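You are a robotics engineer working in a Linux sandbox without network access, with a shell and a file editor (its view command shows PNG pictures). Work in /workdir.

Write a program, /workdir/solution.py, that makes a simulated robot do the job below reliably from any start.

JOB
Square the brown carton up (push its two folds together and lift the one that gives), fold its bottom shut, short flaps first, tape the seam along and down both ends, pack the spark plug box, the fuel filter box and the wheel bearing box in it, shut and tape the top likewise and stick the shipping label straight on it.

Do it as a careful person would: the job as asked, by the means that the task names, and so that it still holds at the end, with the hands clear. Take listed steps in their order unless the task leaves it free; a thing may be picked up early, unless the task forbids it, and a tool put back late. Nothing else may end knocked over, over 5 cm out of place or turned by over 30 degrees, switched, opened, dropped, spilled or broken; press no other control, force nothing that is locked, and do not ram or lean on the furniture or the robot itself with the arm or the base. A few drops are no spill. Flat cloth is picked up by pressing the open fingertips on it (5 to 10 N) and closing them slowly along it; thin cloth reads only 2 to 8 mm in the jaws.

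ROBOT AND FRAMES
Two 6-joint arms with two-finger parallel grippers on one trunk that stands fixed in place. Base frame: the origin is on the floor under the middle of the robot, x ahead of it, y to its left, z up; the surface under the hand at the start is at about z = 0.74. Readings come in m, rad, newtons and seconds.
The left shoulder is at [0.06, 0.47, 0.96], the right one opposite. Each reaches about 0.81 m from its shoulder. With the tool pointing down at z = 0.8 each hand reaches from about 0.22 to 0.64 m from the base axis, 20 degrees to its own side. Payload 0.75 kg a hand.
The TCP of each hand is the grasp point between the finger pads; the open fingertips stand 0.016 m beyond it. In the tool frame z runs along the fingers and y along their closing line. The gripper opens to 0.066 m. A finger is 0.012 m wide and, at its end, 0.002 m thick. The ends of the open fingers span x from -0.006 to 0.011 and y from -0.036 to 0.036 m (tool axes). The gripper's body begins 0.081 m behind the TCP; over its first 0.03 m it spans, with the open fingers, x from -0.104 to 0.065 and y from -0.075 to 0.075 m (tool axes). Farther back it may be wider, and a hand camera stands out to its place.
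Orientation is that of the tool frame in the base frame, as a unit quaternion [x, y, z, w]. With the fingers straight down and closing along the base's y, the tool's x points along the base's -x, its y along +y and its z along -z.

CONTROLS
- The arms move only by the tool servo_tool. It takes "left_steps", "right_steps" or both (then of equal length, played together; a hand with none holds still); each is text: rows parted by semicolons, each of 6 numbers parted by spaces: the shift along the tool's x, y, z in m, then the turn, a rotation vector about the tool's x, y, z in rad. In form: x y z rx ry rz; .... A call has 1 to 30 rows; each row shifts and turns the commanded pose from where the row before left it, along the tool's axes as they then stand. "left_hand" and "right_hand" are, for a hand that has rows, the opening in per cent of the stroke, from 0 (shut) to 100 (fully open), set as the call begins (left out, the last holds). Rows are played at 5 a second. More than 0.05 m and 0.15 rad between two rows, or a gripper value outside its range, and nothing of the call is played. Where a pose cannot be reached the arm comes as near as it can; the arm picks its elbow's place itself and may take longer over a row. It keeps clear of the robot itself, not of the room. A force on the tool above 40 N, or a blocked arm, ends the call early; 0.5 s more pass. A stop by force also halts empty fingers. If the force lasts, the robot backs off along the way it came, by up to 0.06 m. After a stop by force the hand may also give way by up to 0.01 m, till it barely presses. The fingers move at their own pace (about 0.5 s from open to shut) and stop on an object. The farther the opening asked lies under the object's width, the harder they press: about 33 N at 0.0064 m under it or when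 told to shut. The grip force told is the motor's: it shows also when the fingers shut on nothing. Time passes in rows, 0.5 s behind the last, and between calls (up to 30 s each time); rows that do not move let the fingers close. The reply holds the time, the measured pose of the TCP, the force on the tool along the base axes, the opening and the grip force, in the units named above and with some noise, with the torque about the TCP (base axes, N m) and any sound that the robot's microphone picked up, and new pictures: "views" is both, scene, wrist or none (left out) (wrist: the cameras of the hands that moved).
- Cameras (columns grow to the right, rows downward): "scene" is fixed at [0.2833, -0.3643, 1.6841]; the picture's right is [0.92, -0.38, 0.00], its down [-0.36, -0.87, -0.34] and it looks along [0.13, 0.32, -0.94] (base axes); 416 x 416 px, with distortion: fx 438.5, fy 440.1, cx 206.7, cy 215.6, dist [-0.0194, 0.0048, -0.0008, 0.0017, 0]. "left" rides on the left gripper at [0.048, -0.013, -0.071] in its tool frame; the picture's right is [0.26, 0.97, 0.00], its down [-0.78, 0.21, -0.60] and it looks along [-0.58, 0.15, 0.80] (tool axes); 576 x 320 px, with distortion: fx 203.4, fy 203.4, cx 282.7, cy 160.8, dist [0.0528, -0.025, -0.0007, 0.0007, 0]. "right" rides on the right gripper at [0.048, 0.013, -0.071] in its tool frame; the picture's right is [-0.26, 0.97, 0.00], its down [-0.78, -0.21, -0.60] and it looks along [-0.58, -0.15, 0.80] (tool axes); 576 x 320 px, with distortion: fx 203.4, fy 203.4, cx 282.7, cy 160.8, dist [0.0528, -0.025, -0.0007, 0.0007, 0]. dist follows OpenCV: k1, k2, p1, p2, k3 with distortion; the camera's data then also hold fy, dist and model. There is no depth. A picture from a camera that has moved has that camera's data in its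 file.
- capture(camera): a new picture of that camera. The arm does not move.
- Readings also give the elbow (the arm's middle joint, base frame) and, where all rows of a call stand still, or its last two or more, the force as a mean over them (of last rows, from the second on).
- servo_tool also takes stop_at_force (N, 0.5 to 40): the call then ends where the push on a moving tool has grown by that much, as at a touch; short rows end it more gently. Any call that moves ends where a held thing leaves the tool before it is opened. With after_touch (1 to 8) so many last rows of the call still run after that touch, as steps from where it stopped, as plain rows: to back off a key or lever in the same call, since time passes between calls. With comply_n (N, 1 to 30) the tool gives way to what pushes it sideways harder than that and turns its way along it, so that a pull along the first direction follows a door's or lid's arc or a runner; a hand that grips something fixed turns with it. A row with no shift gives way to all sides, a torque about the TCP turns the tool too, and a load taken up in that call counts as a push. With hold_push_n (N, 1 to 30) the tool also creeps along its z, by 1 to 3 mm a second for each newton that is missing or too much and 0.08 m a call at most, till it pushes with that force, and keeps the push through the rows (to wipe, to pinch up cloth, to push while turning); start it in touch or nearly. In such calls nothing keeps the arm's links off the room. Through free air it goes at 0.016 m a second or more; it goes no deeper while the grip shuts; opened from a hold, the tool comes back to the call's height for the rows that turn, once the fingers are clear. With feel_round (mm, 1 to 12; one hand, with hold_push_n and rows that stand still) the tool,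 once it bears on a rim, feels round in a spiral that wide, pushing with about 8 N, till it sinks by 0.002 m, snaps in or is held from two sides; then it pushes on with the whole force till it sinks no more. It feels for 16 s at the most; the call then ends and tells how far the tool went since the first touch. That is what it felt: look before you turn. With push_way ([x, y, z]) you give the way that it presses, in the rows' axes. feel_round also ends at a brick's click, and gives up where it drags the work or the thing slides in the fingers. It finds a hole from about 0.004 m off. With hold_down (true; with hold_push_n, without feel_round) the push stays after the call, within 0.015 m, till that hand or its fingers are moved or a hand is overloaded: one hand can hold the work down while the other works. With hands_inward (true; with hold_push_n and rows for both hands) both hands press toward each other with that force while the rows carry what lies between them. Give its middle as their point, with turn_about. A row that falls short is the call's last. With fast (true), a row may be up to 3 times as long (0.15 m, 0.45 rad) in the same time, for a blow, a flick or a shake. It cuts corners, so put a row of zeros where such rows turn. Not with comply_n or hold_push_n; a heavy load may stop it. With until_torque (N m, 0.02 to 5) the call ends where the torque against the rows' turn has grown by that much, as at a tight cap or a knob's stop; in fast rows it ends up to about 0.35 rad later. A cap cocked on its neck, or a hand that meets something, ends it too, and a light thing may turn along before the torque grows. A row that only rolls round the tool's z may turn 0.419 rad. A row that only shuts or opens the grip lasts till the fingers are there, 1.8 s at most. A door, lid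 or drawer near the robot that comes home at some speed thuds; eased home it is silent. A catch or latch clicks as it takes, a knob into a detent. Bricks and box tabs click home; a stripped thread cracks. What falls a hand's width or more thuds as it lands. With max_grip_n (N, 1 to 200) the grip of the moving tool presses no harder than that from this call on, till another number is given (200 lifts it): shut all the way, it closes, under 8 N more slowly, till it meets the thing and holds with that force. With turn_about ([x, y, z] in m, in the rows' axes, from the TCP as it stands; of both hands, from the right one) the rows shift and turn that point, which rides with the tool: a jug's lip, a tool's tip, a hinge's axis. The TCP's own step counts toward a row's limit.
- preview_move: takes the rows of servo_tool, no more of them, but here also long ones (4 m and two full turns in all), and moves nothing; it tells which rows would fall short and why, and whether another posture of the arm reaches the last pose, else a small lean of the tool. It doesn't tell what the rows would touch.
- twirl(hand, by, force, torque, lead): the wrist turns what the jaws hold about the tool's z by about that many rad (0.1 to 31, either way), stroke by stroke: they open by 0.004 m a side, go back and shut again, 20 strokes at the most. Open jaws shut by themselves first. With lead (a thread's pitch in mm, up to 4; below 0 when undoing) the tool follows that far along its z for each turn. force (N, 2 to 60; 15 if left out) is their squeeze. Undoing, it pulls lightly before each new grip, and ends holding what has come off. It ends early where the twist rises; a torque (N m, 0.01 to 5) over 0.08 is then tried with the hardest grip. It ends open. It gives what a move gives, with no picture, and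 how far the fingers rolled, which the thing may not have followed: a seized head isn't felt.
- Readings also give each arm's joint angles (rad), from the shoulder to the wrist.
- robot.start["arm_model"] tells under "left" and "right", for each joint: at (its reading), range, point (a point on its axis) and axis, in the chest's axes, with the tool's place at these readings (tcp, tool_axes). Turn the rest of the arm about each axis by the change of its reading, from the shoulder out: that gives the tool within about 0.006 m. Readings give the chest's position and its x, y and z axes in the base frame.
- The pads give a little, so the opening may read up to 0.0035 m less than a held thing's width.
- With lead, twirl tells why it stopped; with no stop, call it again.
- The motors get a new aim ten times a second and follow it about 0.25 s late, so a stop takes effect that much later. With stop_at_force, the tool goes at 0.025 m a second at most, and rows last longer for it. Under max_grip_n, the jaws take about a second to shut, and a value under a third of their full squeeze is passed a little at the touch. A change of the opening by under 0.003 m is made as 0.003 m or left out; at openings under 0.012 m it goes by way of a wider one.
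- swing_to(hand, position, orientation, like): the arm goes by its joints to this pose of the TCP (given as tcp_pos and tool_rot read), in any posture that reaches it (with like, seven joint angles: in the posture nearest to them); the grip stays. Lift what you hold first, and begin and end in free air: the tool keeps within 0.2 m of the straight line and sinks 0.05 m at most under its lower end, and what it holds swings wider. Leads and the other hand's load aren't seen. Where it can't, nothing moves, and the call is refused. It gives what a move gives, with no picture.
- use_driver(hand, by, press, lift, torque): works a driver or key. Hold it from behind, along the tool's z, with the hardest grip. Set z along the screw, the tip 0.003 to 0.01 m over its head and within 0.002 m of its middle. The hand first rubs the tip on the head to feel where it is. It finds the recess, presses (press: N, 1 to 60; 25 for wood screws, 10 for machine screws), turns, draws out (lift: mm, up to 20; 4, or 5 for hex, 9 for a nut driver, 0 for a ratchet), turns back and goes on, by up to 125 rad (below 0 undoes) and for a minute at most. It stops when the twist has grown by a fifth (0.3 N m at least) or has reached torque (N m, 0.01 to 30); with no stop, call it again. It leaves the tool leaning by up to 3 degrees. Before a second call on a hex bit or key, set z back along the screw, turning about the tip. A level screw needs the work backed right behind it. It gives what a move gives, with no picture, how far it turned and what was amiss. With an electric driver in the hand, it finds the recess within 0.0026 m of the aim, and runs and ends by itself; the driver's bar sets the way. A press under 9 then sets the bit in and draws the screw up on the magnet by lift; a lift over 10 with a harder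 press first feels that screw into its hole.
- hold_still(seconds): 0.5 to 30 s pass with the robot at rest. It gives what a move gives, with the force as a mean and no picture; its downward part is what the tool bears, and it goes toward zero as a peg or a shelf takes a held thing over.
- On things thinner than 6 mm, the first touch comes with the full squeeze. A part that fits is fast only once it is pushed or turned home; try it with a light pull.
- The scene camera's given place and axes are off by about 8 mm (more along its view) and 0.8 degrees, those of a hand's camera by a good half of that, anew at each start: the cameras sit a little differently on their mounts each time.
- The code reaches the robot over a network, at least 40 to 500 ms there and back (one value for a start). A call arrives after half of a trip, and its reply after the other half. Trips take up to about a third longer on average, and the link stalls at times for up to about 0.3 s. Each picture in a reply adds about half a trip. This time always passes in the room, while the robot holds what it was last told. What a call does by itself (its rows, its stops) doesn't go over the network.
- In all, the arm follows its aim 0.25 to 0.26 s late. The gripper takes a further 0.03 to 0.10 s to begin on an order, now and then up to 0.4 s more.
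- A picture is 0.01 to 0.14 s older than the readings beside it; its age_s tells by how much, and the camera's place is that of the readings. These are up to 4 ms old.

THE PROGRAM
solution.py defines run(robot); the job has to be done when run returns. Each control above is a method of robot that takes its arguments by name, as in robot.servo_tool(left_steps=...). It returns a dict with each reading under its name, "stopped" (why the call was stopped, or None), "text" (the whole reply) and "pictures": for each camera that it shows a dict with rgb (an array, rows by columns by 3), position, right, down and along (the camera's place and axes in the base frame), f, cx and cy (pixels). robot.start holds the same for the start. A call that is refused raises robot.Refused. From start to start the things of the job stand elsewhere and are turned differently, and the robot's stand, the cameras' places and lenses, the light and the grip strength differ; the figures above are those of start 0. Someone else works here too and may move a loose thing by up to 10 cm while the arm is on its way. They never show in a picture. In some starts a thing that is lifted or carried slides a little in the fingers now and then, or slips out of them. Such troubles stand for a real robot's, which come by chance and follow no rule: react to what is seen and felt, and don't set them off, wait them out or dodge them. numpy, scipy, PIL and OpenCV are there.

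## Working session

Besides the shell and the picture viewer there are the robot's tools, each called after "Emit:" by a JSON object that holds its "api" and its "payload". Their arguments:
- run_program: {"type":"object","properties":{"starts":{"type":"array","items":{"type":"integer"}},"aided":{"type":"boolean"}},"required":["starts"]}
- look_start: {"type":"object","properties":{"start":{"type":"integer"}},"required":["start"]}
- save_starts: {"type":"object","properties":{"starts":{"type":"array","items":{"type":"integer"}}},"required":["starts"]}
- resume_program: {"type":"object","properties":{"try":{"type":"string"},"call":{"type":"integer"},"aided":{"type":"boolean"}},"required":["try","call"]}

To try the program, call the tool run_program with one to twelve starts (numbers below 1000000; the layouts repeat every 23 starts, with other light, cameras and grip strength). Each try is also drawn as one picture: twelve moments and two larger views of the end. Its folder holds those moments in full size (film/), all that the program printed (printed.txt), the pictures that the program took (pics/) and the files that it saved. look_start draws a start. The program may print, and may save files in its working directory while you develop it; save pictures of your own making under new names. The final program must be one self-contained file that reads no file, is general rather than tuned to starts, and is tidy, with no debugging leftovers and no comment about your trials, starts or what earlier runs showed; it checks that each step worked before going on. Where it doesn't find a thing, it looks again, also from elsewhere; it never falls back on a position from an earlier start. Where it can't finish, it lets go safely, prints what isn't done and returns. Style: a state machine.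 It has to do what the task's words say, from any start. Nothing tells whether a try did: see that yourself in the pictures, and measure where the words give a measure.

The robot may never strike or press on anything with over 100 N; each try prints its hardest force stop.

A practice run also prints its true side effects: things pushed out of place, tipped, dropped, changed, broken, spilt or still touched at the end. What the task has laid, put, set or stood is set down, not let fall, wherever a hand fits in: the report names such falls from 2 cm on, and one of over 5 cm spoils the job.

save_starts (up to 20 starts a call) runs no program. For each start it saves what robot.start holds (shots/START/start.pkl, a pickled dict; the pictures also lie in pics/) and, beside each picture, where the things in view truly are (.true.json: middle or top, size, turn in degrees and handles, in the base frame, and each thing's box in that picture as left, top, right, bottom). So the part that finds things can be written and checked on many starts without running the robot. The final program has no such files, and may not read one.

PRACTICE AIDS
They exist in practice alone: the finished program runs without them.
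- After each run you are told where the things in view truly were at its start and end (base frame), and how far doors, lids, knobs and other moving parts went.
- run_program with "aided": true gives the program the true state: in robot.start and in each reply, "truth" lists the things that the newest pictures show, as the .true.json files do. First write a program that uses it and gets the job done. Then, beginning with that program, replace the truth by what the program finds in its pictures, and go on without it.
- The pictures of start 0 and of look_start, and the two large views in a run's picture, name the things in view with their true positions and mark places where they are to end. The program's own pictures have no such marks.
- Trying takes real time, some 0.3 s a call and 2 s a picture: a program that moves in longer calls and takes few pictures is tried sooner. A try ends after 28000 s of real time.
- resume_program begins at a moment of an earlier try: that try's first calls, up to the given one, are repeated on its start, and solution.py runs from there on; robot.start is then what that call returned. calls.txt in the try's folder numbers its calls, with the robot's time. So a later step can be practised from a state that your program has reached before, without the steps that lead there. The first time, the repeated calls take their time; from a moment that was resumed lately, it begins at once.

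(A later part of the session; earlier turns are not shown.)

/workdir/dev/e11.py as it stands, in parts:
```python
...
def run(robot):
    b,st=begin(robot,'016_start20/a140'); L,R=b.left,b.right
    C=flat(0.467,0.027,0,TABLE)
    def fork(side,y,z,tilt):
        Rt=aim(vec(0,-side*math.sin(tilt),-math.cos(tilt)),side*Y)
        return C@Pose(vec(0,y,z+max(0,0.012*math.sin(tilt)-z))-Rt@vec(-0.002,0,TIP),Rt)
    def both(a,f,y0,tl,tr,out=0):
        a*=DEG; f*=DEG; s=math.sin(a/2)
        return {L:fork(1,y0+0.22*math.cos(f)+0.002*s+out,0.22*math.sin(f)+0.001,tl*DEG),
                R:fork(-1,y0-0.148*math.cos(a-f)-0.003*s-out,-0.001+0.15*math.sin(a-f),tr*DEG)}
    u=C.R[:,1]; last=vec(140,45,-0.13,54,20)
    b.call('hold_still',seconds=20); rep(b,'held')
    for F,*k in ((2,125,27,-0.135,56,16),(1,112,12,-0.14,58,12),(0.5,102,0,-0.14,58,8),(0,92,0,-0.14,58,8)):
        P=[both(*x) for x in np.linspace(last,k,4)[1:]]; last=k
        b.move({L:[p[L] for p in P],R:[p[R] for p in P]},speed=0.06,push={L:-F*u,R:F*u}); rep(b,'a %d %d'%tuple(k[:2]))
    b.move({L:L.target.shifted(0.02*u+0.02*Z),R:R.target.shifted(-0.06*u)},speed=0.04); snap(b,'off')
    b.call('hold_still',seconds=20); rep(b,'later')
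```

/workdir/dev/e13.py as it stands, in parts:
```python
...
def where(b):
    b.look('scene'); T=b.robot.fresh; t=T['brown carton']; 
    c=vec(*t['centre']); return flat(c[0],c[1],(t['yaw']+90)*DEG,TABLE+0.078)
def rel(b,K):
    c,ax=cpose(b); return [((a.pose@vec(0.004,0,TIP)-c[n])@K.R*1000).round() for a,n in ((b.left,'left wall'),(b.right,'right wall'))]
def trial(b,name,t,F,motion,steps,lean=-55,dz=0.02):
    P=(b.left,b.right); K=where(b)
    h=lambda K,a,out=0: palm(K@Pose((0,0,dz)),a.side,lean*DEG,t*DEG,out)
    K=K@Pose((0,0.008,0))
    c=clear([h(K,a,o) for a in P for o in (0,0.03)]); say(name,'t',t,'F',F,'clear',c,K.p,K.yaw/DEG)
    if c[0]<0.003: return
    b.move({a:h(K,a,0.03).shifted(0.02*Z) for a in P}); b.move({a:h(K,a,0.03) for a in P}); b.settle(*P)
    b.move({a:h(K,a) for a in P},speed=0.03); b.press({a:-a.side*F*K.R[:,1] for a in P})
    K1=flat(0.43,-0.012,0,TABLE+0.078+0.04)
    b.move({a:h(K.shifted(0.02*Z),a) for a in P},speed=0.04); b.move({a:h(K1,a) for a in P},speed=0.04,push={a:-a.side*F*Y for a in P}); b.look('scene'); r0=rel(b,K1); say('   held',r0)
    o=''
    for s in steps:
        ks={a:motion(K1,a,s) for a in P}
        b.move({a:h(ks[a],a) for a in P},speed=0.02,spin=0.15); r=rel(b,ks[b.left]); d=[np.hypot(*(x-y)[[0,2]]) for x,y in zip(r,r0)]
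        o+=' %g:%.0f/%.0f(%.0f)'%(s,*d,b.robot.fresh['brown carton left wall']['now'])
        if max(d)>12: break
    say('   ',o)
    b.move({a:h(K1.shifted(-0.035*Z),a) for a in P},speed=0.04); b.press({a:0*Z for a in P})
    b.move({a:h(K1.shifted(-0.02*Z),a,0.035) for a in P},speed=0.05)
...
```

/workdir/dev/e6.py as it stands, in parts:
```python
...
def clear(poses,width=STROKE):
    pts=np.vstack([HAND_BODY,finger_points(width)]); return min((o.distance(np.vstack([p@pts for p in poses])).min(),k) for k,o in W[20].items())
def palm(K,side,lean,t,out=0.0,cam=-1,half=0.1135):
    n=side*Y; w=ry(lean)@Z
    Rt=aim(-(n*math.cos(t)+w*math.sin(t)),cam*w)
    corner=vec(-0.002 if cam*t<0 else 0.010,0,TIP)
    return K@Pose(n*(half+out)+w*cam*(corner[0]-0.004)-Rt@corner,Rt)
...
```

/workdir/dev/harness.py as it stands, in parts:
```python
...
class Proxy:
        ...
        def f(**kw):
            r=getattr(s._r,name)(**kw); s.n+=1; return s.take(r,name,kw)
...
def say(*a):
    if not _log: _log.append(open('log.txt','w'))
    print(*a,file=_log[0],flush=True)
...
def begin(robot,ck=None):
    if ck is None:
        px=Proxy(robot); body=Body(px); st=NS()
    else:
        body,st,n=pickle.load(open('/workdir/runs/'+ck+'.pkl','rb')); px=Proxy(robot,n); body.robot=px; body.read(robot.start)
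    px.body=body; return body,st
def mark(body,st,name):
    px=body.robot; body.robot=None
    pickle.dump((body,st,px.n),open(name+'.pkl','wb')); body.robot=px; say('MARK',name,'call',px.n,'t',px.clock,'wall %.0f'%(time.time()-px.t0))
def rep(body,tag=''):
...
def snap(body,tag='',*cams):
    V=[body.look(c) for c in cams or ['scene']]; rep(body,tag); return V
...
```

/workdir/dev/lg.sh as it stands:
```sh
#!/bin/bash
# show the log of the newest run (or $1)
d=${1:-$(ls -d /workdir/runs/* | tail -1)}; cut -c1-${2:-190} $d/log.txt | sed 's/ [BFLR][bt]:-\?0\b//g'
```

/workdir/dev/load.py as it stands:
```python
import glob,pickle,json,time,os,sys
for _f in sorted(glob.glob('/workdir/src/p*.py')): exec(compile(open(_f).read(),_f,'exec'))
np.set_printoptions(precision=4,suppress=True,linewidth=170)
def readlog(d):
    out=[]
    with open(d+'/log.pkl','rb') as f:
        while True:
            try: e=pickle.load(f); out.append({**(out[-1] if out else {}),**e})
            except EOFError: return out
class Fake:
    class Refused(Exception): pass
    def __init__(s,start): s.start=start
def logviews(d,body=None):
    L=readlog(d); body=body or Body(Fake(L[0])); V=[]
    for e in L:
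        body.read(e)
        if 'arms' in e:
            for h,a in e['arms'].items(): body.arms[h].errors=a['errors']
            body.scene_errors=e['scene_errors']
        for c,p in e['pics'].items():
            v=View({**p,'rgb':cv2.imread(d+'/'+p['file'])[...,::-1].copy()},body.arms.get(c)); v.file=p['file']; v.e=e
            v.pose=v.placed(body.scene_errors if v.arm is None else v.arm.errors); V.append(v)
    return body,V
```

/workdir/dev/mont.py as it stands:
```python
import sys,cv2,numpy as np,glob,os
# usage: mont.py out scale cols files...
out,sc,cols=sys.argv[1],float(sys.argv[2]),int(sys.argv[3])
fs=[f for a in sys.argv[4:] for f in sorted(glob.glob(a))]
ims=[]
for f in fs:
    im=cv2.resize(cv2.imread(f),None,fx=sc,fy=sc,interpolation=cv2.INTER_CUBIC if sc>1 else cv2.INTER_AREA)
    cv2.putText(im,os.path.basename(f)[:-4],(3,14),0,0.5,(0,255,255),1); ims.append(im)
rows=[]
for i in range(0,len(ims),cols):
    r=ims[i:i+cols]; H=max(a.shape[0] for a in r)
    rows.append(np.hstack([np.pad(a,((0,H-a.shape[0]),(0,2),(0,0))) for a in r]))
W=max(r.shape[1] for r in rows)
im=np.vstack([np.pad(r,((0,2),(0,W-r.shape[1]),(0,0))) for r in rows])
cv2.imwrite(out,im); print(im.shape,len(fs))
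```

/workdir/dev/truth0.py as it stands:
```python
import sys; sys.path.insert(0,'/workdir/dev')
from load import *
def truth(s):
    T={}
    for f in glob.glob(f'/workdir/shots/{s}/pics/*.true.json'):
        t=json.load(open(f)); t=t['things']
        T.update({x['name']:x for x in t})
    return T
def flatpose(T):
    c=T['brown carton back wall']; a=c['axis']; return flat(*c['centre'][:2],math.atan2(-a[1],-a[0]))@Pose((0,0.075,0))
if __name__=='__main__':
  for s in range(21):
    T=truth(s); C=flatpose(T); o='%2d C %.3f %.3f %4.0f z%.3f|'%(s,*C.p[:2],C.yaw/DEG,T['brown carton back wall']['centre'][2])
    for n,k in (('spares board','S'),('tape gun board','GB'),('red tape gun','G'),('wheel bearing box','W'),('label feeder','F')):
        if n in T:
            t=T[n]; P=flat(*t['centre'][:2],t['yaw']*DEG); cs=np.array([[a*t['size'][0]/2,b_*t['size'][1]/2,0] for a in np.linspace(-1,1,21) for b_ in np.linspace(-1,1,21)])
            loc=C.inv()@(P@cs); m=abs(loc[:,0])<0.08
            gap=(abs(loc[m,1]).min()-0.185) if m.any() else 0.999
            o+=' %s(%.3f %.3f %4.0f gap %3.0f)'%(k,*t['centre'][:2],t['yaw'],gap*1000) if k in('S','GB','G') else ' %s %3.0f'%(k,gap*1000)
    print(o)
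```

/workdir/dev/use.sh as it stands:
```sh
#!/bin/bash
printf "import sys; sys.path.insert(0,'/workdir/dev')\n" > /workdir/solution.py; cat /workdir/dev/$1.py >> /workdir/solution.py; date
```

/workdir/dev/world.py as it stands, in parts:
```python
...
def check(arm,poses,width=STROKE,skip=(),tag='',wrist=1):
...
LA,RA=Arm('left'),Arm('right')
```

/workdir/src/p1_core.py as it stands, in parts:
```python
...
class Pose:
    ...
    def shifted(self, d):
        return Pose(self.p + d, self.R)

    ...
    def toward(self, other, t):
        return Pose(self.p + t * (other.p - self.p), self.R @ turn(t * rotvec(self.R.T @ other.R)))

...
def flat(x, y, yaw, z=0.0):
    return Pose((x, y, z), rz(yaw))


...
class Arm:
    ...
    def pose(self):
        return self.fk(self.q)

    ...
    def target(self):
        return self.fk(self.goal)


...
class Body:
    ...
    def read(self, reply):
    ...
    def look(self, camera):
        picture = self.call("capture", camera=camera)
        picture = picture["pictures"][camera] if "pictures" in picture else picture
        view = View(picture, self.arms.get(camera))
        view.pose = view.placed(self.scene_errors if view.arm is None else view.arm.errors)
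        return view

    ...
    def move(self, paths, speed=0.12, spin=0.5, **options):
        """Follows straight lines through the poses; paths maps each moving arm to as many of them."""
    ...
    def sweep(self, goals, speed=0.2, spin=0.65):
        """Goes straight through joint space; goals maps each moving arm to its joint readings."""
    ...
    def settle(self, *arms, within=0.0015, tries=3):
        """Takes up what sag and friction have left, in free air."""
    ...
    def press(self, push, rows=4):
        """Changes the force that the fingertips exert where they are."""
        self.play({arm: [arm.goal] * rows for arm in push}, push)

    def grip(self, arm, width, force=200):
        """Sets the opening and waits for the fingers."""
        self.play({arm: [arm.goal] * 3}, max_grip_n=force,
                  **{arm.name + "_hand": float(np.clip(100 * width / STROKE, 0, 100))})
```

```bash
cd /workdir && dev/lg.sh "" 240
```

```text
twist t 27 F 15 clear (np.float64(0.017901371043253306), 'blue') [ 0.465 -0.01   0.818] 0.0
   held [array([ 0.,  4., 20.]), array([ 0., -1., 18.])]
     2:1/0(87) 4:0/1(87) 6:1/2(88) 9:1/2(89) 0:1/2(88) -3:1/2(88) -6:1/2(87) -9:1/1(87)
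pitch- t 27 F 15 clear (np.float64(0.02563270298337915), 'red') [ 0.4279 -0.003   0.818 ] 1.0
   held [array([ 0.,  5., 16.]), array([-2., -1., 19.])]
     -3:1/0(89) -6:1/1(89) -9:1/1(90) -12:1/0(89) -16:1/0(89) -20:1/0(90)
yaw t 27 F 15 clear (np.float64(0.025220317569886075), 'red') [ 0.4289 -0.004   0.818 ] 1.0
   held [array([ 1.,  4., 19.]), array([-1., -1., 19.])]
     5:1/0(90) 10:1/1(91) 15:1/1(92) 20:1/1(93) 0:1/1(89) -10:1/1(87) -20:1/1(84)
pitch+ t 20 F 15 clear (np.float64(0.016720961046907182), 'red') [ 0.428 -0.005  0.818] 0.0
   held [array([ 2.,  4., 19.]), array([ 0., -1., 20.])]
     3:1/1(88) 6:1/1(88) 9:1/1(88) 12:1/1(88) 16:1/1(88) 20:2/1(88)
187 end l e[-1, 1, -1] F[7, -5, -8] w66 r e[-1, 1, -1] F[5, 3, -8] w66 |  Bw:99 Lw:81 Rw:81 C[0.425, -0.012, 0.742] y-89 t0
```

```bash
cd /workdir && python3 - <<'EOF'
s=open('dev/e13.py').read()
s=s[:s.index('def trial')]+'''
def trial(b,width,ts,F=15,lean=-55,dz=0.02):
    P=(b.left,b.right); K=where(b)
    h=lambda K,a,t,out=0: palm(K@Pose((0,0,dz)),a.side,lean*DEG,t*DEG,out)
    K=K@Pose((0,0.008,0)); t=ts[0]
    c=clear([h(K,a,t,o) for a in P for o in (0,0.03)]); say('width',width,'F',F,'clear',c,K.p,K.yaw/DEG)
    if c[0]<0.003: return
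    for a in P: b.grip(a,width)
    b.move({a:h(K,a,t,0.03).shifted(0.02*Z) for a in P}); b.move({a:h(K,a,t,0.03) for a in P}); b.settle(*P)
    b.move({a:h(K,a,t) for a in P},speed=0.03); b.press({a:-a.side*F*K.R[:,1] for a in P})
    K1=flat(0.43,-0.012,0,TABLE+0.078+0.015)
    b.move({a:h(K1,a,t) for a in P},speed=0.04,push={a:-a.side*F*Y for a in P}); b.look('scene'); r0=rel(b,K1); say('   held',r0)
    o=''
    for t in ts[1:]:
        b.move({a:h(K1.shifted(-0.008*a.side*Z+0.008*Z),a,t) for a in P},speed=0.02,spin=0.15); r=rel(b,K1); d=[np.hypot(*(x-y)[[0,2]]) for x,y in zip(r,r0)]
        o+=' %g[%.2f %.2f]:%.0f/%.0f(%.0f)'%(t,b.left.pose.R[2,2],b.right.pose.R[2,2],*d,b.robot.fresh['brown carton left wall']['now'])
        if max(d)>12: break
    say('   ',o)
    b.press({a:0*Z for a in P},rows=2)
    b.move({a:h(K1,a,ts[0],0.035) for a in P},speed=0.08)
@guarded
def run(robot):
    b,st=begin(robot,'033_start20/held'); L,R=b.left,b.right; P=(L,R)
    b.press({a:0*Z for a in P}); b.move({a:a.target.shifted(0.03*a.side*Y) for a in P},speed=0.05)
    trial(b,0.03,[25,28,31,34,38,44])
    trial(b,0.0,[25,28,31,34,38,44])
    trial(b,0.055,[25,28,31,34,38,44])
    trial(b,0.066,[25,28,31,34,38,44])
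    snap(b,'end')
'''
open('dev/e14.py','w').write(s)
EOF
dev/use.sh e14
```

```text
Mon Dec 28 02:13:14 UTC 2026
```

Emit:
{"api": "resume_program", "payload": {"try": "033_start20", "call": 107, "aided": true}}

```text
start 20: the program ran to its end; ended at 202 s after 35 calls; force stops 0; side effects: none; picture: runs/038_start20/film.png
truly, at the start (base frame, m): brown carton middle [0.465, 0.105, 0.742], turned -90.0 degrees; spark plug box middle [0.355, -0.325, 0.759], turned -90.0 degrees; brown carton inside top [0.42, 0.105, 0.818], turned -90.0 degrees; fuel filter box middle [0.43, -0.35, 0.763], turned -90.0 degrees; wheel bearing box middle [0.435, -0.24, 0.758], turned -90.0 degrees; shipping label middle [0.56, -0.315, 0.821], turned -90.0 degrees; spares board middle [0.48, -0.295, 0.743], turned -90.0 degrees; label feeder middle [0.586, -0.315, 0.783], turned -90.0 degrees; brown carton left bottom flap middle [0.38, 0.14, 0.748], turned to 0.0 degrees (shut 90.0, open 0.0); brown carton front bottom flap middle [0.376, 0.105, 0.742], turned to 0.0 degrees (shut 90.0, open 0.0); brown carton left wall middle [0.465, 0.14, 0.748], turned to 2.0 degrees (shut 90.0, open 0.0); brown carton back bottom flap middle [0.376, -0.045, 0.751], turned to 0.0 degrees (shut 90.0, open 0.0); brown carton back wall middle [0.465, -0.045, 0.751], turned to 178.0 degrees (shut 90.0, open 0.0); brown carton right bottom flap middle [0.38, -0.08, 0.744], turned to -0.0 degrees (shut 90.0, open 0.0); brown carton left top flap middle [0.55, 0.14, 0.748], turned to 0.0 degrees (shut 90.0, open 0.0); brown carton front top flap middle [0.554, 0.105, 0.742], turned to 0.0 degrees (shut 90.0, open 0.0)
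truly, at the end (base frame, m): brown carton middle [0.418, 0.025, 0.742], turned -90.0 degrees; shipping label middle [0.56, -0.315, 0.821], turned -90.0 degrees; brown carton left wall middle [0.417, 0.114, 0.816], turned to 72.2 degrees (shut 90.0, open 0.0); brown carton right wall middle [0.419, -0.109, 0.815], turned to 72.2 degrees (shut 90.0, open 0.0); brown carton left top flap middle [0.502, 0.115, 0.816], turned to 0.0 degrees (shut 90.0, open 0.0); brown carton left bottom flap middle [0.332, 0.114, 0.816], turned to 0.0 degrees (shut 90.0, open 0.0); brown carton right top flap middle [0.504, -0.109, 0.814], turned to -0.0 degrees (shut 90.0, open 0.0); brown carton right bottom flap middle [0.334, -0.11, 0.814], turned to -0.0 degrees (shut 90.0, open 0.0); brown carton back wall middle [0.418, -0.02, 0.888], turned to 107.8 degrees (shut 90.0, open 0.0); spares board middle [0.48, -0.295, 0.743], turned -90.0 degrees; brown carton back top flap middle [0.507, -0.02, 0.888], turned to 0.0 degrees (shut 90.0, open 0.0); brown carton back bottom flap middle [0.329, -0.021, 0.888], turned to 0.0 degrees (shut 90.0, open 0.0); brown carton front top flap middle [0.507, 0.026, 0.742], turned to 0.0 degrees (shut 90.0, open 0.0); brown carton front bottom flap middle [0.329, 0.025, 0.742], turned to 0.0 degrees (shut 90.0, open 0.0); red tape gun middle [0.479, 0.34, 0.775], turned 0.0 degrees; label feeder middle [0.586, -0.315, 0.783], turned -90.0 degrees
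truly, parts that move: brown carton left bottom flap turns from 90 (shut) to 0 (open) degrees: 0 at the start, 0 to 0 on the way, 0 at the end; brown carton front bottom flap turns from 90 (shut) to 0 (open) degrees: 0 at the start, 0 to 0 on the way, 0 at the end; brown carton left wall turns from 90 (shut) to 0 (open) degrees: 2 at the start, 2 to 89.8 on the way, 72.2 at the end; brown carton back bottom flap turns from 90 (shut) to 0 (open) degrees: 0 at the start, 0 to 0 on the way, 0 at the end; brown carton back wall turns from 90 (shut) to 0 (open) degrees: 178 at the start, 90.2 to 178 on the way, 107.8 at the end; brown carton right bottom flap turns from 90 (shut) to 0 (open) degrees: -0 at the start, -0 to -0 on the way, -0 at the end; brown carton left top flap turns from 90 (shut) to 0 (open) degrees: 0 at the start, 0 to 0 on the way, 0 at the end; brown carton front top flap turns from 90 (shut) to 0 (open) degrees: 0 at the start, 0 to 0 on the way, 0 at the end
```

```bash
cd /workdir && dev/lg.sh "" 260
```

```text
width 0.03 F 15 clear (np.float64(0.015520158605043974), 'blue') [ 0.465 -0.01   0.818] 0.0
   held [array([ 1.,  5., 19.]), array([-0., -1., 20.])]
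     28[-0.28 -0.26]:1/0(84) 31[-0.31 -0.29]:10/0(81) 34[-0.31 -0.31]:21/60(61)
width 0.0 F 15 clear (np.float64(0.019726308686420137), 'blue') [0.4333 0.016  0.818 ] 5.0
   held [array([ 0.,  1., 19.]), array([-0., -5., 20.])]
     28[-0.28 -0.27]:1/1(79) 31[-0.31 -0.29]:1/1(79) 34[-0.31 -0.31]:25/26(53)
width 0.055 F 15 clear (np.float64(-0.0002988529495513738), 'handle') [0.418 0.033 0.818] 0.0
width 0.066 F 15 clear (np.float64(-0.0002988529495513738), 'handle') [0.418 0.033 0.818] 0.0
142 end l e[0, 0, -1] F[-2, 0, 5] w0 r e[0, 1, 0] F[-7, -2, 4] w0 |  Bw:108 Lw:72 Rw:72 C[0.418, 0.025, 0.742] y-90 t0
```

```bash
cd /workdir
ls v pics | head -80; ls runs/007_start21 | head -50; cat dev/e9.py
```

```text
pics:

v:
a.png
b.png
c.png
free.png
cal.pkl
calls.txt
film
film.png
log.pkl
log.txt
p0000_left.png
p0000_right.png
p0000_scene.png
p0003_scene.png
p0006_left.png
p0007_right.png
p0010_left.png
p0011_right.png
p0014_left.png
p0015_right.png
p0018_left.png
p0019_right.png
p0022_left.png
p0023_right.png
p0026_left.png
p0027_right.png
p0030_left.png
p0031_right.png
p0034_left.png
p0035_right.png
p0038_left.png
p0039_right.png
p0042_left.png
p0043_right.png
p0051_scene.png
p0054_scene.png
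p0057_scene.png
pics
printed.txt
solution.py
from harness import *
def gunpose(p,heading,lean):
    return Pose(p,rz(heading)@ry(lean)@np.column_stack([-Z,-X,Y]))
def gun(b,H):
    t=b.robot.fresh.get('red tape gun'); say('     gun',t and (t['centre'],t['yaw'],t['tilt']),'pred',(b.left.pose@H.inv()@vec(-0.141,0.05,0)).round(3),[ (n,t) for n,t in b.robot.fresh.items() if 'tape' in n and 'gun' not in n])
@guarded
def run(robot):
    b,st=begin(robot,'023_start20/hang'); L,R=b.left,b.right
    Rg=gunpose(Z,10*DEG,0).R@ry(37*DEG); G=Pose(vec(0.322,0.065,0.985)-Rg@vec(-0.141,0.05,0),Rg); H=G.inv()@L.pose; st.H=H; say(G.p)
    L.push=3.8*Z
    h=0*DEG
    hang=lambda x,z,l: gunpose(vec(x,0.125,z),h,l*DEG)@H
    # right hand presses the carton and watches
    Rt=aim(vec(0,math.sin(0.9),-math.cos(0.9)),Z)
    P=tip_at(vec(0.44,0.0,0.7535),Rt)
    b.sweep({R:R.ik(P.back(0.05).shifted(0.05*Z))}); b.move({R:P},speed=0.05); b.press({R:-12*Z})
    b.move({L:hang(0.37,0.80,10)}); b.settle(L); snap(b,'over','right','scene'); gun(b,H)
    b.move({L:hang(0.37,0.762,10)},speed=0.03); b.press({L:-2*Z}); snap(b,'pressed','right'); gun(b,H); mark(b,st,'pressed')
    for x in (0.41,0.45,0.49):
        b.move({L:hang(x,0.762,10)},speed=0.04); snap(b,'x %.2f'%x,'right'); gun(b,H)
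    snap(b); gun(b,H); mark(b,st,'laid')
    b.move({L:hang(0.50,0.80,10)},speed=0.04,push={L:3.8*Z}); snap(b,'up','right','scene'); gun(b,H); mark(b,st,'up')
```

```bash
cd /workdir && python3 dev/mont.py v/a.png 0.6 3 'runs/007_start21/p00[0-4]*_left.png' && ls runs/024_start20 runs/025_start20 runs/026_start20 runs/023_start20 runs/022_start20 | grep png | tr '\n' ' '
```

```text
(776, 1044, 3) 11
film.png p0107_scene.png p0114_left.png p0115_right.png p0116_scene.png film.png p0048_left.png p0051_left.png p0052_scene.png p0054_left.png p0055_scene.png p0057_left.png p0058_scene.png film.png p0058_scene.png p0066_right.png p0067_scene.png p0070_right.png p0072_right.png p0074_right.png p0076_right.png p0077_scene.png p0079_right.png p0080_scene.png film.png p0080_scene.png p0084_right.png p0087_right.png p0091_right.png p0095_right.png film.png p0080_scene.png p0083_right.png p0086_right.png p0091_right.png p0094_right.png p0099_right.png 
```

View /workdir/v/a.png

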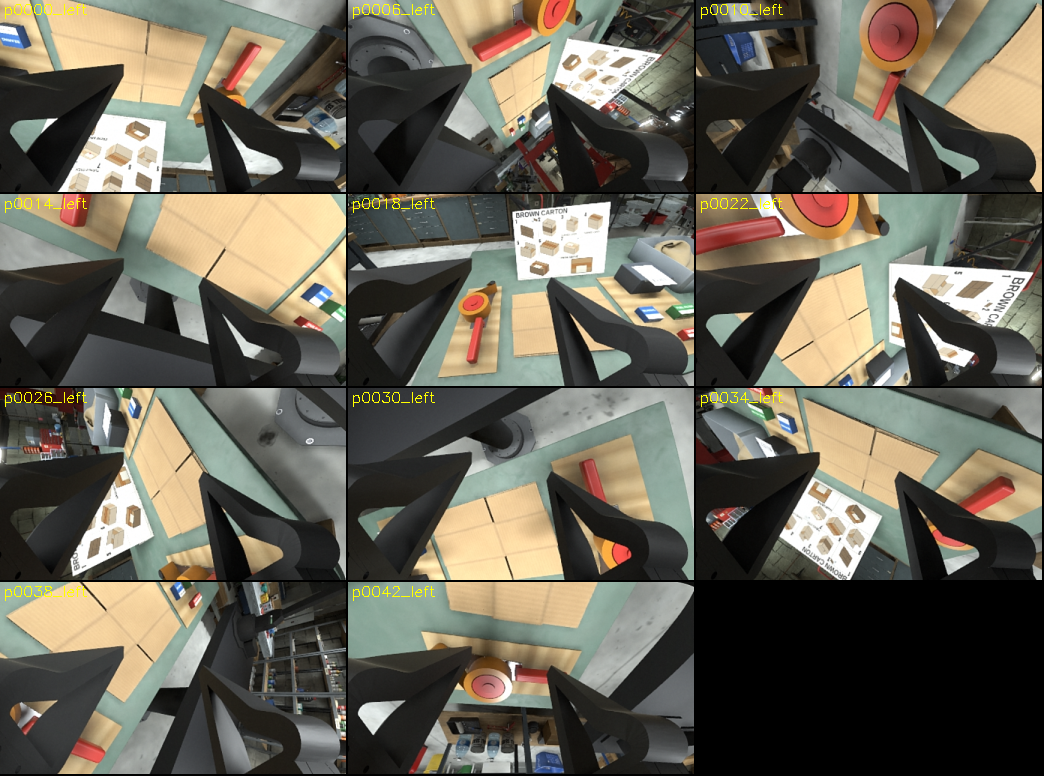

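```bash
cd /workdir && cat dev/e4.py && dev/lg.sh runs/015_start20 && dev/lg.sh runs/016_start20 && python3 dev/mont.py v/a.png 0.8 3 'runs/016_start20/film/0[468]*.png' 'runs/016_start20/p*scene.png'
```

```text
from harness import *
@guarded
def run(robot):
    b,st=begin(robot,'009_start20/down'); L,R=b.left,b.right
    snap(b,'start')
    def fork(side,y,z,tilt):
        Rt=aim(vec(0,-side*math.sin(tilt),-math.cos(tilt)),side*Y)
        return C@Pose(vec(0,y,z+max(0,0.012*math.sin(tilt)-z))-Rt@vec(-0.002,0,TIP),Rt)
    def tips(): return [np.round((C.inv()@(a.pose@vec(-0.002,0,TIP)))*1000,1).tolist() for a in (L,R)]
    def opened():
        w=[t['now'] for t in b.robot.fresh.values() if 'right wall' in t['name']]
        if w and w[0]>3: 
            snap(b,'opened'); mark(b,st,'open'); return True
    for tl,t,hA in ((16,16,3),(16,8,2),(20,0,2),(16,22,6.5)):
        c=b.robot.truth['brown carton']; yaw=(c['yaw']+90)*DEG; C=flat(*c['centre'][:2],yaw,TABLE)@Pose((0,-0.075,0))
        tl*=DEG; t*=DEG; hA/=1000; hB=0
        b.move({L:fork(1,0.193,0.015,tl),R:fork(-1,-0.193,0.015,t)},speed=0.03)
        b.move({L:fork(1,0.191,hB,tl),R:fork(-1,-0.191,hA,t)},speed=0.03); b.settle(R,within=0.0007); rep(b,'off %.0f %.0f %.4f'%(tl/DEG,t/DEG,hA)); say(tips())
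        b.move({L:fork(1,0.184,hB,tl),R:fork(-1,-0.183,hA,t)},speed=0.02,push={L:-3*Z})
        F=24
        b.press({L:-F*C.R[:,1]-5*Z,R:F*C.R[:,1]}); rep(b,'F %d'%F); say(tips())
        for dz in (0.004,0.008,0.014,0.025):
            b.move({R:fork(-1,-0.183,hA+dz,t)},speed=0.02); rep(b,'dz %.3f'%dz); say(tips())
            if opened(): return
        b.move({R:fork(-1,-0.183,hA+0.002,t)},speed=0.03)
        b.press({L:0*Y,R:0*Y})
        b.move({L:L.target.shifted(0.008*Y),R:R.target.shifted(-0.008*Y)},speed=0.03)
    snap(b,'end')
75 start l e[0, 1, -3] F[-9, 30, 8] w66 r e[1, 0, -1] F[2, -25, -7] w66 |  Bw:176 Lw:4 Rw:4 C[0.467, 0.102, 0.742] y-90 t0
76 a 8 l e[1, 0, -2] F[-8, 28, 4] w66 r e[1, 1, 1] F[3, -22, -5] w66 |  Bw:172 Lw:8 Rw:8 C[0.467, 0.102, 0.742] y-90 t0
77 a 14 l e[1, 0, -2] F[-4, 17, 4] w66 r e[0, 2, 3] F[2, -13, -5] w66 |  Bw:164 Lw:16 Rw:16 C[0.467, 0.101, 0.742] y-90 t0
78 a 22 l e[1, 0, -2] F[-3, 10, 1] w66 r e[-1, 1, 2] F[0, -10, -5] w66 |  Bw:157 Lw:23 Rw:23 C[0.467, 0.1, 0.742] y-90 t0
79 a 30 l e[1, -1, -2] F[13, 0, 3] w66 r e[0, 1, 2] F[0, -7, -5] w66 |  Bw:148 Lw:32 Rw:32 C[0.467, 0.1, 0.742] y-90 t0
80 a 45 l e[-2, 1, -2] F[10, -1, -8] w66 r e[-1, 1, 1] F[0, -4, -5] w66 |  Bw:135 Lw:45 Rw:45 C[0.465, 0.092, 0.749] y-90 t4
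81 a 60 l e[-1, -1, -1] F[11, -3, -6] w66 r e[0, 0, 2] F[-1, -3, -6] w66 |  Bw:120 Lw:60 Rw:60 C[0.466, 0.081, 0.762] y-90 t10
82  l e[-1, -1, -1] F[11, -3, -6] w66 r e[0, 0, 2] F[-1, -3, -6] w66 |  Bw:120 Lw:60 Rw:60 C[0.466, 0.081, 0.762] y-90 t10
MARK a60 call 82 t 116.9 wall 18
83 a 75 l e[-2, 1, -2] F[-1, 4, -7] w66 r e[0, 1, 4] F[-6, -7, -3] w66 |  Bw:105 Lw:75 Rw:75 C[0.466, 0.07, 0.776] y-90 t16
84 a 90 l e[-1, -1, 0] F[0, 2, -8] w66 r e[-1, 1, 1] F[-11, -12, -2] w66 |  Bw:89 Lw:91 Rw:91 C[0.466, 0.056, 0.787] y-90 t24
85  l e[-1, -1, 0] F[0, 2, -8] w66 r e[-1, 1, 1] F[-11, -12, -2] w66 |  Bw:89 Lw:91 Rw:91 C[0.466, 0.056, 0.787] y-90 t24
MARK a90 call 85 t 121.1 wall 26
86 a 105 l e[-2, -2, -1] F[-1, 2, -7] w66 r e[-2, 2, 1] F[-13, -14, -3] w66 |  Bw:74 Lw:106 Rw:106 C[0.465, 0.05, 0.798] y-90 t31
87 a 115 l e[-2, -2, -1] F[3, 0, -5] w66 r e[-2, 3, 1] F[-12, -14, -3] w66 |  Bw:64 Lw:116 Rw:116 C[0.465, 0.046, 0.806] y-90 t35
88  l e[-2, -2, -1] F[3, 0, -5] w66 r e[-2, 3, 1] F[-12, -14, -3] w66 |  Bw:64 Lw:116 Rw:116 C[0.465, 0.046, 0.807] y-90 t36
MARK a115 call 88 t 124.8 wall 32
89 back 105 l e[0, 2, -2] F[-1, 0, 2] w66 r e[0, -1, -2] F[14, 12, -1] w66 |  Bw:77 Lw:103 Rw:103 C[0.467, 0.053, 0.798] y-90 t30
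90 back 95 l e[0, 2, -2] F[2, 0, 3] w66 r e[0, -1, 0] F[14, 12, 1] w66 |  Bw:87 Lw:93 Rw:93 C[0.468, 0.057, 0.79] y-90 t26
91 back 85 l e[0, 0, -1] F[2, -1, 3] w66 r e[0, 0, 0] F[13, 11, 0] w66 |  Bw:96 Lw:84 Rw:84 C[0.467, 0.062, 0.783] y-90 t22
92 back 75 l e[0, 1, 0] F[3, -2, 4] w66 r e[0, 0, 0] F[14, 11, -1] w66 |  Bw:117 Lw:63 Rw:63 C[0.467, 0.075, 0.743] y-90 t1
93 75 l e[0, 1, 0] F[3, -2, 4] w66 r e[0, 0, 0] F[14, 11, -1] w66 |  Bw:123 Lw:57 Rw:57 C[0.467, 0.075, 0.742] y-90 t0
95 off l e[-1, 0, 0] F[3, -1, 3] w66 r e[0, -1, 0] F[-12, -9, -2] w66 |  Bw:124 Lw:56 Rw:56 C[0.467, 0.075, 0.742] y-90 t0
97 later l e[0, 1, -2] F[3, -3, 4] w66 r e[0, 0, 0] F[-4, -5, 0] w66 |  Bw:124 Lw:56 Rw:56 C[0.467, 0.075, 0.742] y-90 t0
MARK sq call 97 t 140.7 wall 54
83 a 90 22 l e[-1, -1, 0] F[-1, 4, -7] w66 r e[-2, 2, 2] F[0, -3, -5] w66 |  Bw:89 Lw:91 Rw:91 C[0.466, 0.038, 0.784] y-90 t22
84 a 115 35 l e[-2, -1, 0] F[0, 2, -6] w66 r e[-2, 2, -1] F[14, 9, 0] w66 |  Bw:65 Lw:115 Rw:115 C[0.465, 0.008, 0.806] y-90 t36
85 a 130 41 l e[-1, -1, 0] F[-10, 8, 2] w66 r e[-2, 2, 1] F[9, 5, -1] w66 |  Bw:50 Lw:130 Rw:130 C[0.464, -0.008, 0.815] y-90 t42
86 a 140 45 l e[2, 5, -1] F[-11, 14, 3] w66 r e[2, -5, -2] F[12, 3, -1] w66 |  Bw:45 Lw:135 Rw:135 C[0.468, -0.019, 0.82] y-90 t46
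87  l e[2, 5, -1] F[-11, 14, 3] w66 r e[2, -5, -2] F[12, 3, -1] w66 |  Bw:45 Lw:135 Rw:135 C[0.468, -0.019, 0.82] y-90 t46
MARK a140 call 87 t 123.7 wall 12
88 a 125 27 l e[-1, 0, 1] F[3, 1, 3] w66 r e[0, 2, 4] F[-8, -8, 2] w66 |  Bw:55 Lw:125 Rw:125 C[0.464, -0.008, 0.793] y-91 t28
89 a 112 12 l e[0, 1, -1] F[-2, 2, 4] w66 r e[0, 1, 5] F[-10, -9, 1] w66 |  Bw:69 Lw:111 Rw:111 C[0.465, -0.004, 0.765] y-91 t12
90 a 102 0 l e[0, 0, 1] F[-8, 4, 6] w66 r e[0, 2, 6] F[-12, -10, 0] w66 |  Bw:77 Lw:103 Rw:103 C[0.465, -0.003, 0.748] y-91 t3
91  l e[0, 0, 1] F[-8, 4, 6] w66 r e[0, 2, 6] F[-12, -10, 0] w66 |  Bw:77 Lw:103 Rw:103 C[0.465, -0.003, 0.748] y-91 t3
MARK a102 call 91 t 129.9 wall 21
92 a 92 0 l e[0, 0, 1] F[-9, 4, 5] w66 r e[-1, 1, 3] F[13, 11, 2] w66 |  Bw:87 Lw:93 Rw:93 C[0.465, -0.003, 0.748] y-91 t3
94 off l e[-1, -1, 1] F[8, -5, -9] w66 r e[-1, 1, 0] F[12, 9, -1] w66 |  Bw:100 Lw:80 Rw:80 C[0.465, -0.003, 0.742] y-91 t0
97 later l e[-1, 1, 2] F[7, -2, -5] w66 r e[1, -1, 4] F[3, 2, -4] w66 |  Bw:100 Lw:80 Rw:80 C[0.465, -0.003, 0.742] y-91 t0
MARK sq call 97 t 142.0 wall 32
(992, 1542, 3) 8
```

View /workdir/v/a.png

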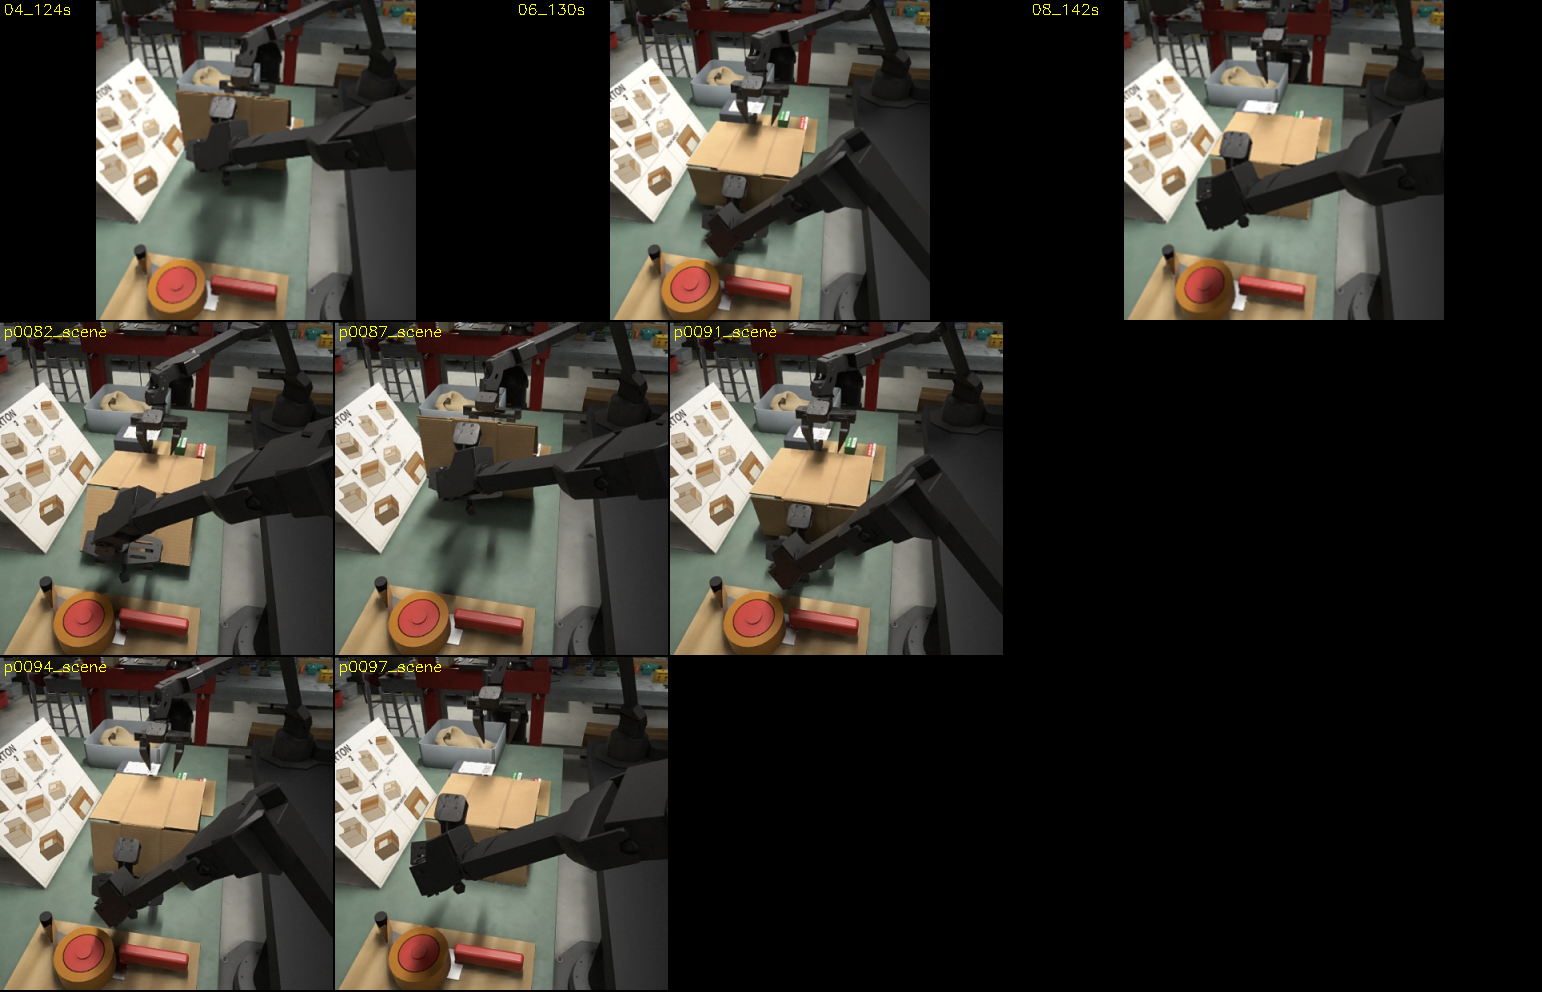

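```bash
cd /workdir && cat > dev/t4.py <<'EOF'
from world import *
def palm(K,side,lean,t,half,out=0.0):
    """K: frame with y across the squeezed walls; tool x points against w"""
    n=side*Y; w=ry(lean)@Z
    Rt=aim(-(n*math.cos(t)+w*math.sin(t)),-w)
    corner=vec(-0.004 if t>0 else 0.010,0,TIP)
    return K@Pose(n*(half+out)-w*(corner[0]+0.004)-Rt@corner,Rt)
def tilt(lean,most=25*DEG,dip=0.2):
    c=math.cos(lean)
    return min(most,math.asin(min(1,dip/c))) if c>1e-3 else most
if __name__=='__main__':
  for x,y in ((0.42,0.02),(0.40,0.05)):
    for l0 in (-90,-70,-55):
        for arm in (LA,RA):
            for wr in (1,-1):
                P=[]
                for s in np.linspace(0,1,19):
                    a=s*90*DEG; K=Pose((x,y,TABLE+0.113*math.cos(a)+0.126*math.sin(a)),ry(a))
                    P.append(palm(K,arm.side,l0*DEG,tilt(l0*DEG+a),0.0785))
                check(arm,P,tag='%.2f %.2f lean %d wr %d'%(x,y,l0,wr),wrist=wr)
EOF
cd dev && python3 t4.py
```

```text
0.42 0.02 lean -90 wr 1 left room -2 jump 354 [  24.   26.  109.  104.   56. -177.] [ 33.  42. 125. 147.  77. 177.] {}
0.42 0.02 lean -90 wr -1 left room 28 jump 9 [ 24.  26. 109. -76. -77. -82.] [ 33.  42. 125. -33. -56.  32.] {}
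0.42 0.02 lean -90 wr 1 right room -3 jump 354 [  29.   29.  105.  108.   52. -176.] [ 38.  43. 120. 152.  73. 178.] {'blue': (0.011, 11)}
0.42 0.02 lean -90 wr -1 right room 27 jump 9 [ 29.  29. 105. -72. -73. -81.] [ 38.  43. 120. -28. -52.  34.] {'blue': (0.011, 11)}
0.42 0.02 lean -70 wr 1 left room -2 jump 353 [  23.   29.  106.   99.   59. -177.] [ 32.  40. 124. 142.  70. 176.] {}
0.42 0.02 lean -70 wr -1 left room 30 jump 9 [ 23.  29. 106. -81. -70. -60.] [ 32.  40. 124. -38. -59.  55.] {}
0.42 0.02 lean -70 wr 1 right room -3 jump 353 [  28.   32.  101.  102.   55. -176.] [ 38.  42. 119. 147.  67. 178.] {}
0.42 0.02 lean -70 wr -1 right room 28 jump 10 [ 28.  32. 101. -78. -67. -59.] [ 38.  42. 119. -33. -55.  57.] {}
0.42 0.02 lean -55 wr 1 left room -4 jump 353 [  23.   31.  103.   95.   62. -179.] [ 29.  41. 120. 130.  72. 174.] {}
0.42 0.02 lean -55 wr -1 left room 29 jump 9 [ 23.  31. 103. -85. -72. -38.] [ 29.  41. 120. -50. -62.  73.] {}
0.42 0.02 lean -55 wr 1 right room -3 jump 353 [  27.   33.   98.   98.   58. -178.] [ 35.  43. 115. 134.  69. 175.] {}
0.42 0.02 lean -55 wr -1 right room 27 jump 9 [ 27.  33.  98. -82. -69. -37.] [ 35.  43. 115. -46. -58.  75.] {}
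0.40 0.05 lean -90 wr 1 left room -4 jump 355 [  21.   23.  116.  103.   60. -175.] [ 30.  41. 132. 144.  82. 179.] {}
0.40 0.05 lean -90 wr -1 left room 23 jump 9 [ 21.  23. 116. -77. -82. -84.] [ 30.  41. 132. -36. -60.  28.] {}
0.40 0.05 lean -90 wr 1 right room -3 jump 354 [  34.   29.  105.  112.   50. -178.] [ 44.  44. 119. 158.  72. 176.] {}
0.40 0.05 lean -90 wr -1 right room 26 jump 10 [ 34.  29. 105. -68. -72. -83.] [ 44.  44. 119. -22. -50.  33.] {}
0.40 0.05 lean -70 wr 1 left room -5 jump 354 [  20.   26.  113.   98.   63. -174.] [ 29.  37. 131. 141.  72. 180.] {}
0.40 0.05 lean -70 wr -1 left room 33 jump 9 [ 20.  26. 113. -82. -72. -62.] [ 29.  37. 131. -39. -63.  51.] {}
0.40 0.05 lean -70 wr 1 right room -3 jump 353 [  33.   32.  102.  107.   53. -178.] [ 43.  41. 118. 154.  64. 176.] {}
0.40 0.05 lean -70 wr -1 right room 29 jump 10 [ 33.  32. 102. -73. -64. -61.] [ 43.  41. 118. -26. -53.  56.] {}
0.40 0.05 lean -55 wr 1 left room -3 jump 353 [  20.   27.  110.   93.   65. -176.] [ 26.  38. 127. 128.  74. 178.] {}
0.40 0.05 lean -55 wr -1 left room 31 jump 9 [ 20.  27. 110. -87. -74. -42.] [ 26.  38. 127. -52. -65.  69.] {}
0.40 0.05 lean -55 wr 1 right room -4 jump 353 [  32.   33.   99.  102.   56. -179.] [ 40.  43. 115. 140.  66. 173.] {}
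0.40 0.05 lean -55 wr -1 right room 27 jump 9 [ 32.  33.  99. -78. -66. -39.] [ 40.  43. 115. -40. -56.  74.] {}
```

```bash
cd /workdir && cat > dev/e15.py <<'EOF'
from harness import *
from e6 import clear
from t4 import palm,tilt
@guarded
def run(robot):
    b,st=begin(robot,'016_start20/a140'); L,R=b.left,b.right; P=(L,R); snap(b)
    def fork(side,y,z,tilt,x):
        Rt=aim(vec(0,-side*math.sin(tilt),-math.cos(tilt)),side*Y)
        return Pose(vec(x,y,TABLE+max(z,0.012*math.sin(tilt)))-Rt@vec(-0.002,0,TIP),Rt)
    def both(a,f,y0,tl,tr,x,low):
        a*=DEG; f*=DEG; s=math.sin(a/2)
        return {L:fork(1,y0+0.22*math.cos(f)+0.003*s,0.22*math.sin(f)+0.001-low,tl*DEG,x),
                R:fork(-1,y0-0.148*math.cos(a-f)-0.003*s,-0.001+0.15*math.sin(a-f)-low,tr*DEG,x)}
    last=vec(137,45,-0.103,54,20,0.467,0)
    for F,*k in ((2,120,45,-0.07,45,28,0.455,0.003),(1.5,105,50,-0.02,35,32,0.44,0.006),(1,95,58,0.03,30,38,0.43,0.008),(0.5,88,70,0.07,28,42,0.43,0.008),(0,84,81,0.095,28,42,0.43,0.008)):
        Q=[both(*x) for x in np.linspace(last,k,4)[1:]]; last=k
        c=clear([p[a] for p in Q for a in P])
        if c[0]<0.002: say('clear',c); return
        b.move({L:[p[L] for p in Q],R:[p[R] for p in Q]},speed=0.06,push={L:-F*Y,R:F*Y}); rep(b,'a %d %d'%tuple(k[:2]))
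    b.move({L:L.target.shifted(0.03*Y),R:R.target.shifted(-0.02*Y+0.01*Z)},speed=0.04); snap(b,'off')
    b.move({L:L.target.shifted(0.06*Y+0.03*Z),R:R.target.shifted(-0.04*Y+0.15*Z)}); b.sweep({a:REST for a in P}); snap(b,'rest'); mark(b,st,'lying')
    T=b.robot.fresh; c0=vec(*T['brown carton']['centre']); c1=vec(*T['brown carton back wall']['centre']); yaw=(T['brown carton']['yaw']+90)*DEG; say(c0,c1,yaw)
    K0=flat(*((c0+c1)/2)[:2],0,TABLE+0.113)@Pose((0,-0.012,0)); l0=-70*DEG
    hold=lambda K,a,s,out=0: palm(K,a.side,l0,tilt(l0+s*90*DEG),0.0785,out)
    def at(s):
        a=s*90*DEG; k=K0.toward(flat(0.42,0.03,0),min(1,2*s)); k.p[2]=TABLE+0.113*math.cos(a)+0.126*math.sin(a)+0.015
        return k@Pose(R=ry(a))
    c=clear([hold(K0,a,0,0.04) for a in P]); say(c)
    if c[0]<0.004: return
    b.sweep({a:a.ik(hold(K0,a,0,0.05).shifted(0.12*Z),-1) for a in P}); b.move({a:hold(K0,a,0,0.04) for a in P}); b.settle(L,R)
    b.move({a:hold(K0,a,0) for a in P},speed=0.03); rep(b,'touch')
    b.press({a:-a.side*14*Y for a in P}); snap(b,'squeezed'); mark(b,st,'held')
    b.move({a:hold(at(0),a,0) for a in P},speed=0.04)
    for s0 in (0,0.5):
        b.move({a:[hold(at(s),a,s) for s in s0+np.arange(1,6)*0.1] for a in P},speed=0.08,spin=0.4); rep(b,'s %.1f'%(s0+0.5))
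        if abs(b.left.pose.p-b.left.target.p).max()>0.012: return
    snap(b,'turned')
    b.move({a:a.target.shifted(-0.015*Z) for a in P},speed=0.02); rep(b,'down')
    b.press({a:0*Z for a in P})
    b.move({a:a.target.shifted(0.03*a.side*Y) for a in P},speed=0.03); snap(b,'off')
    b.move({a:a.target.shifted(0.05*a.side*Y+0.15*Z) for a in P}); b.sweep({a:REST for a in P}); snap(b,'rest'); mark(b,st,'up')
EOF
dev/use.sh e15
```

```text
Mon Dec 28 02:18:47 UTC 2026
```

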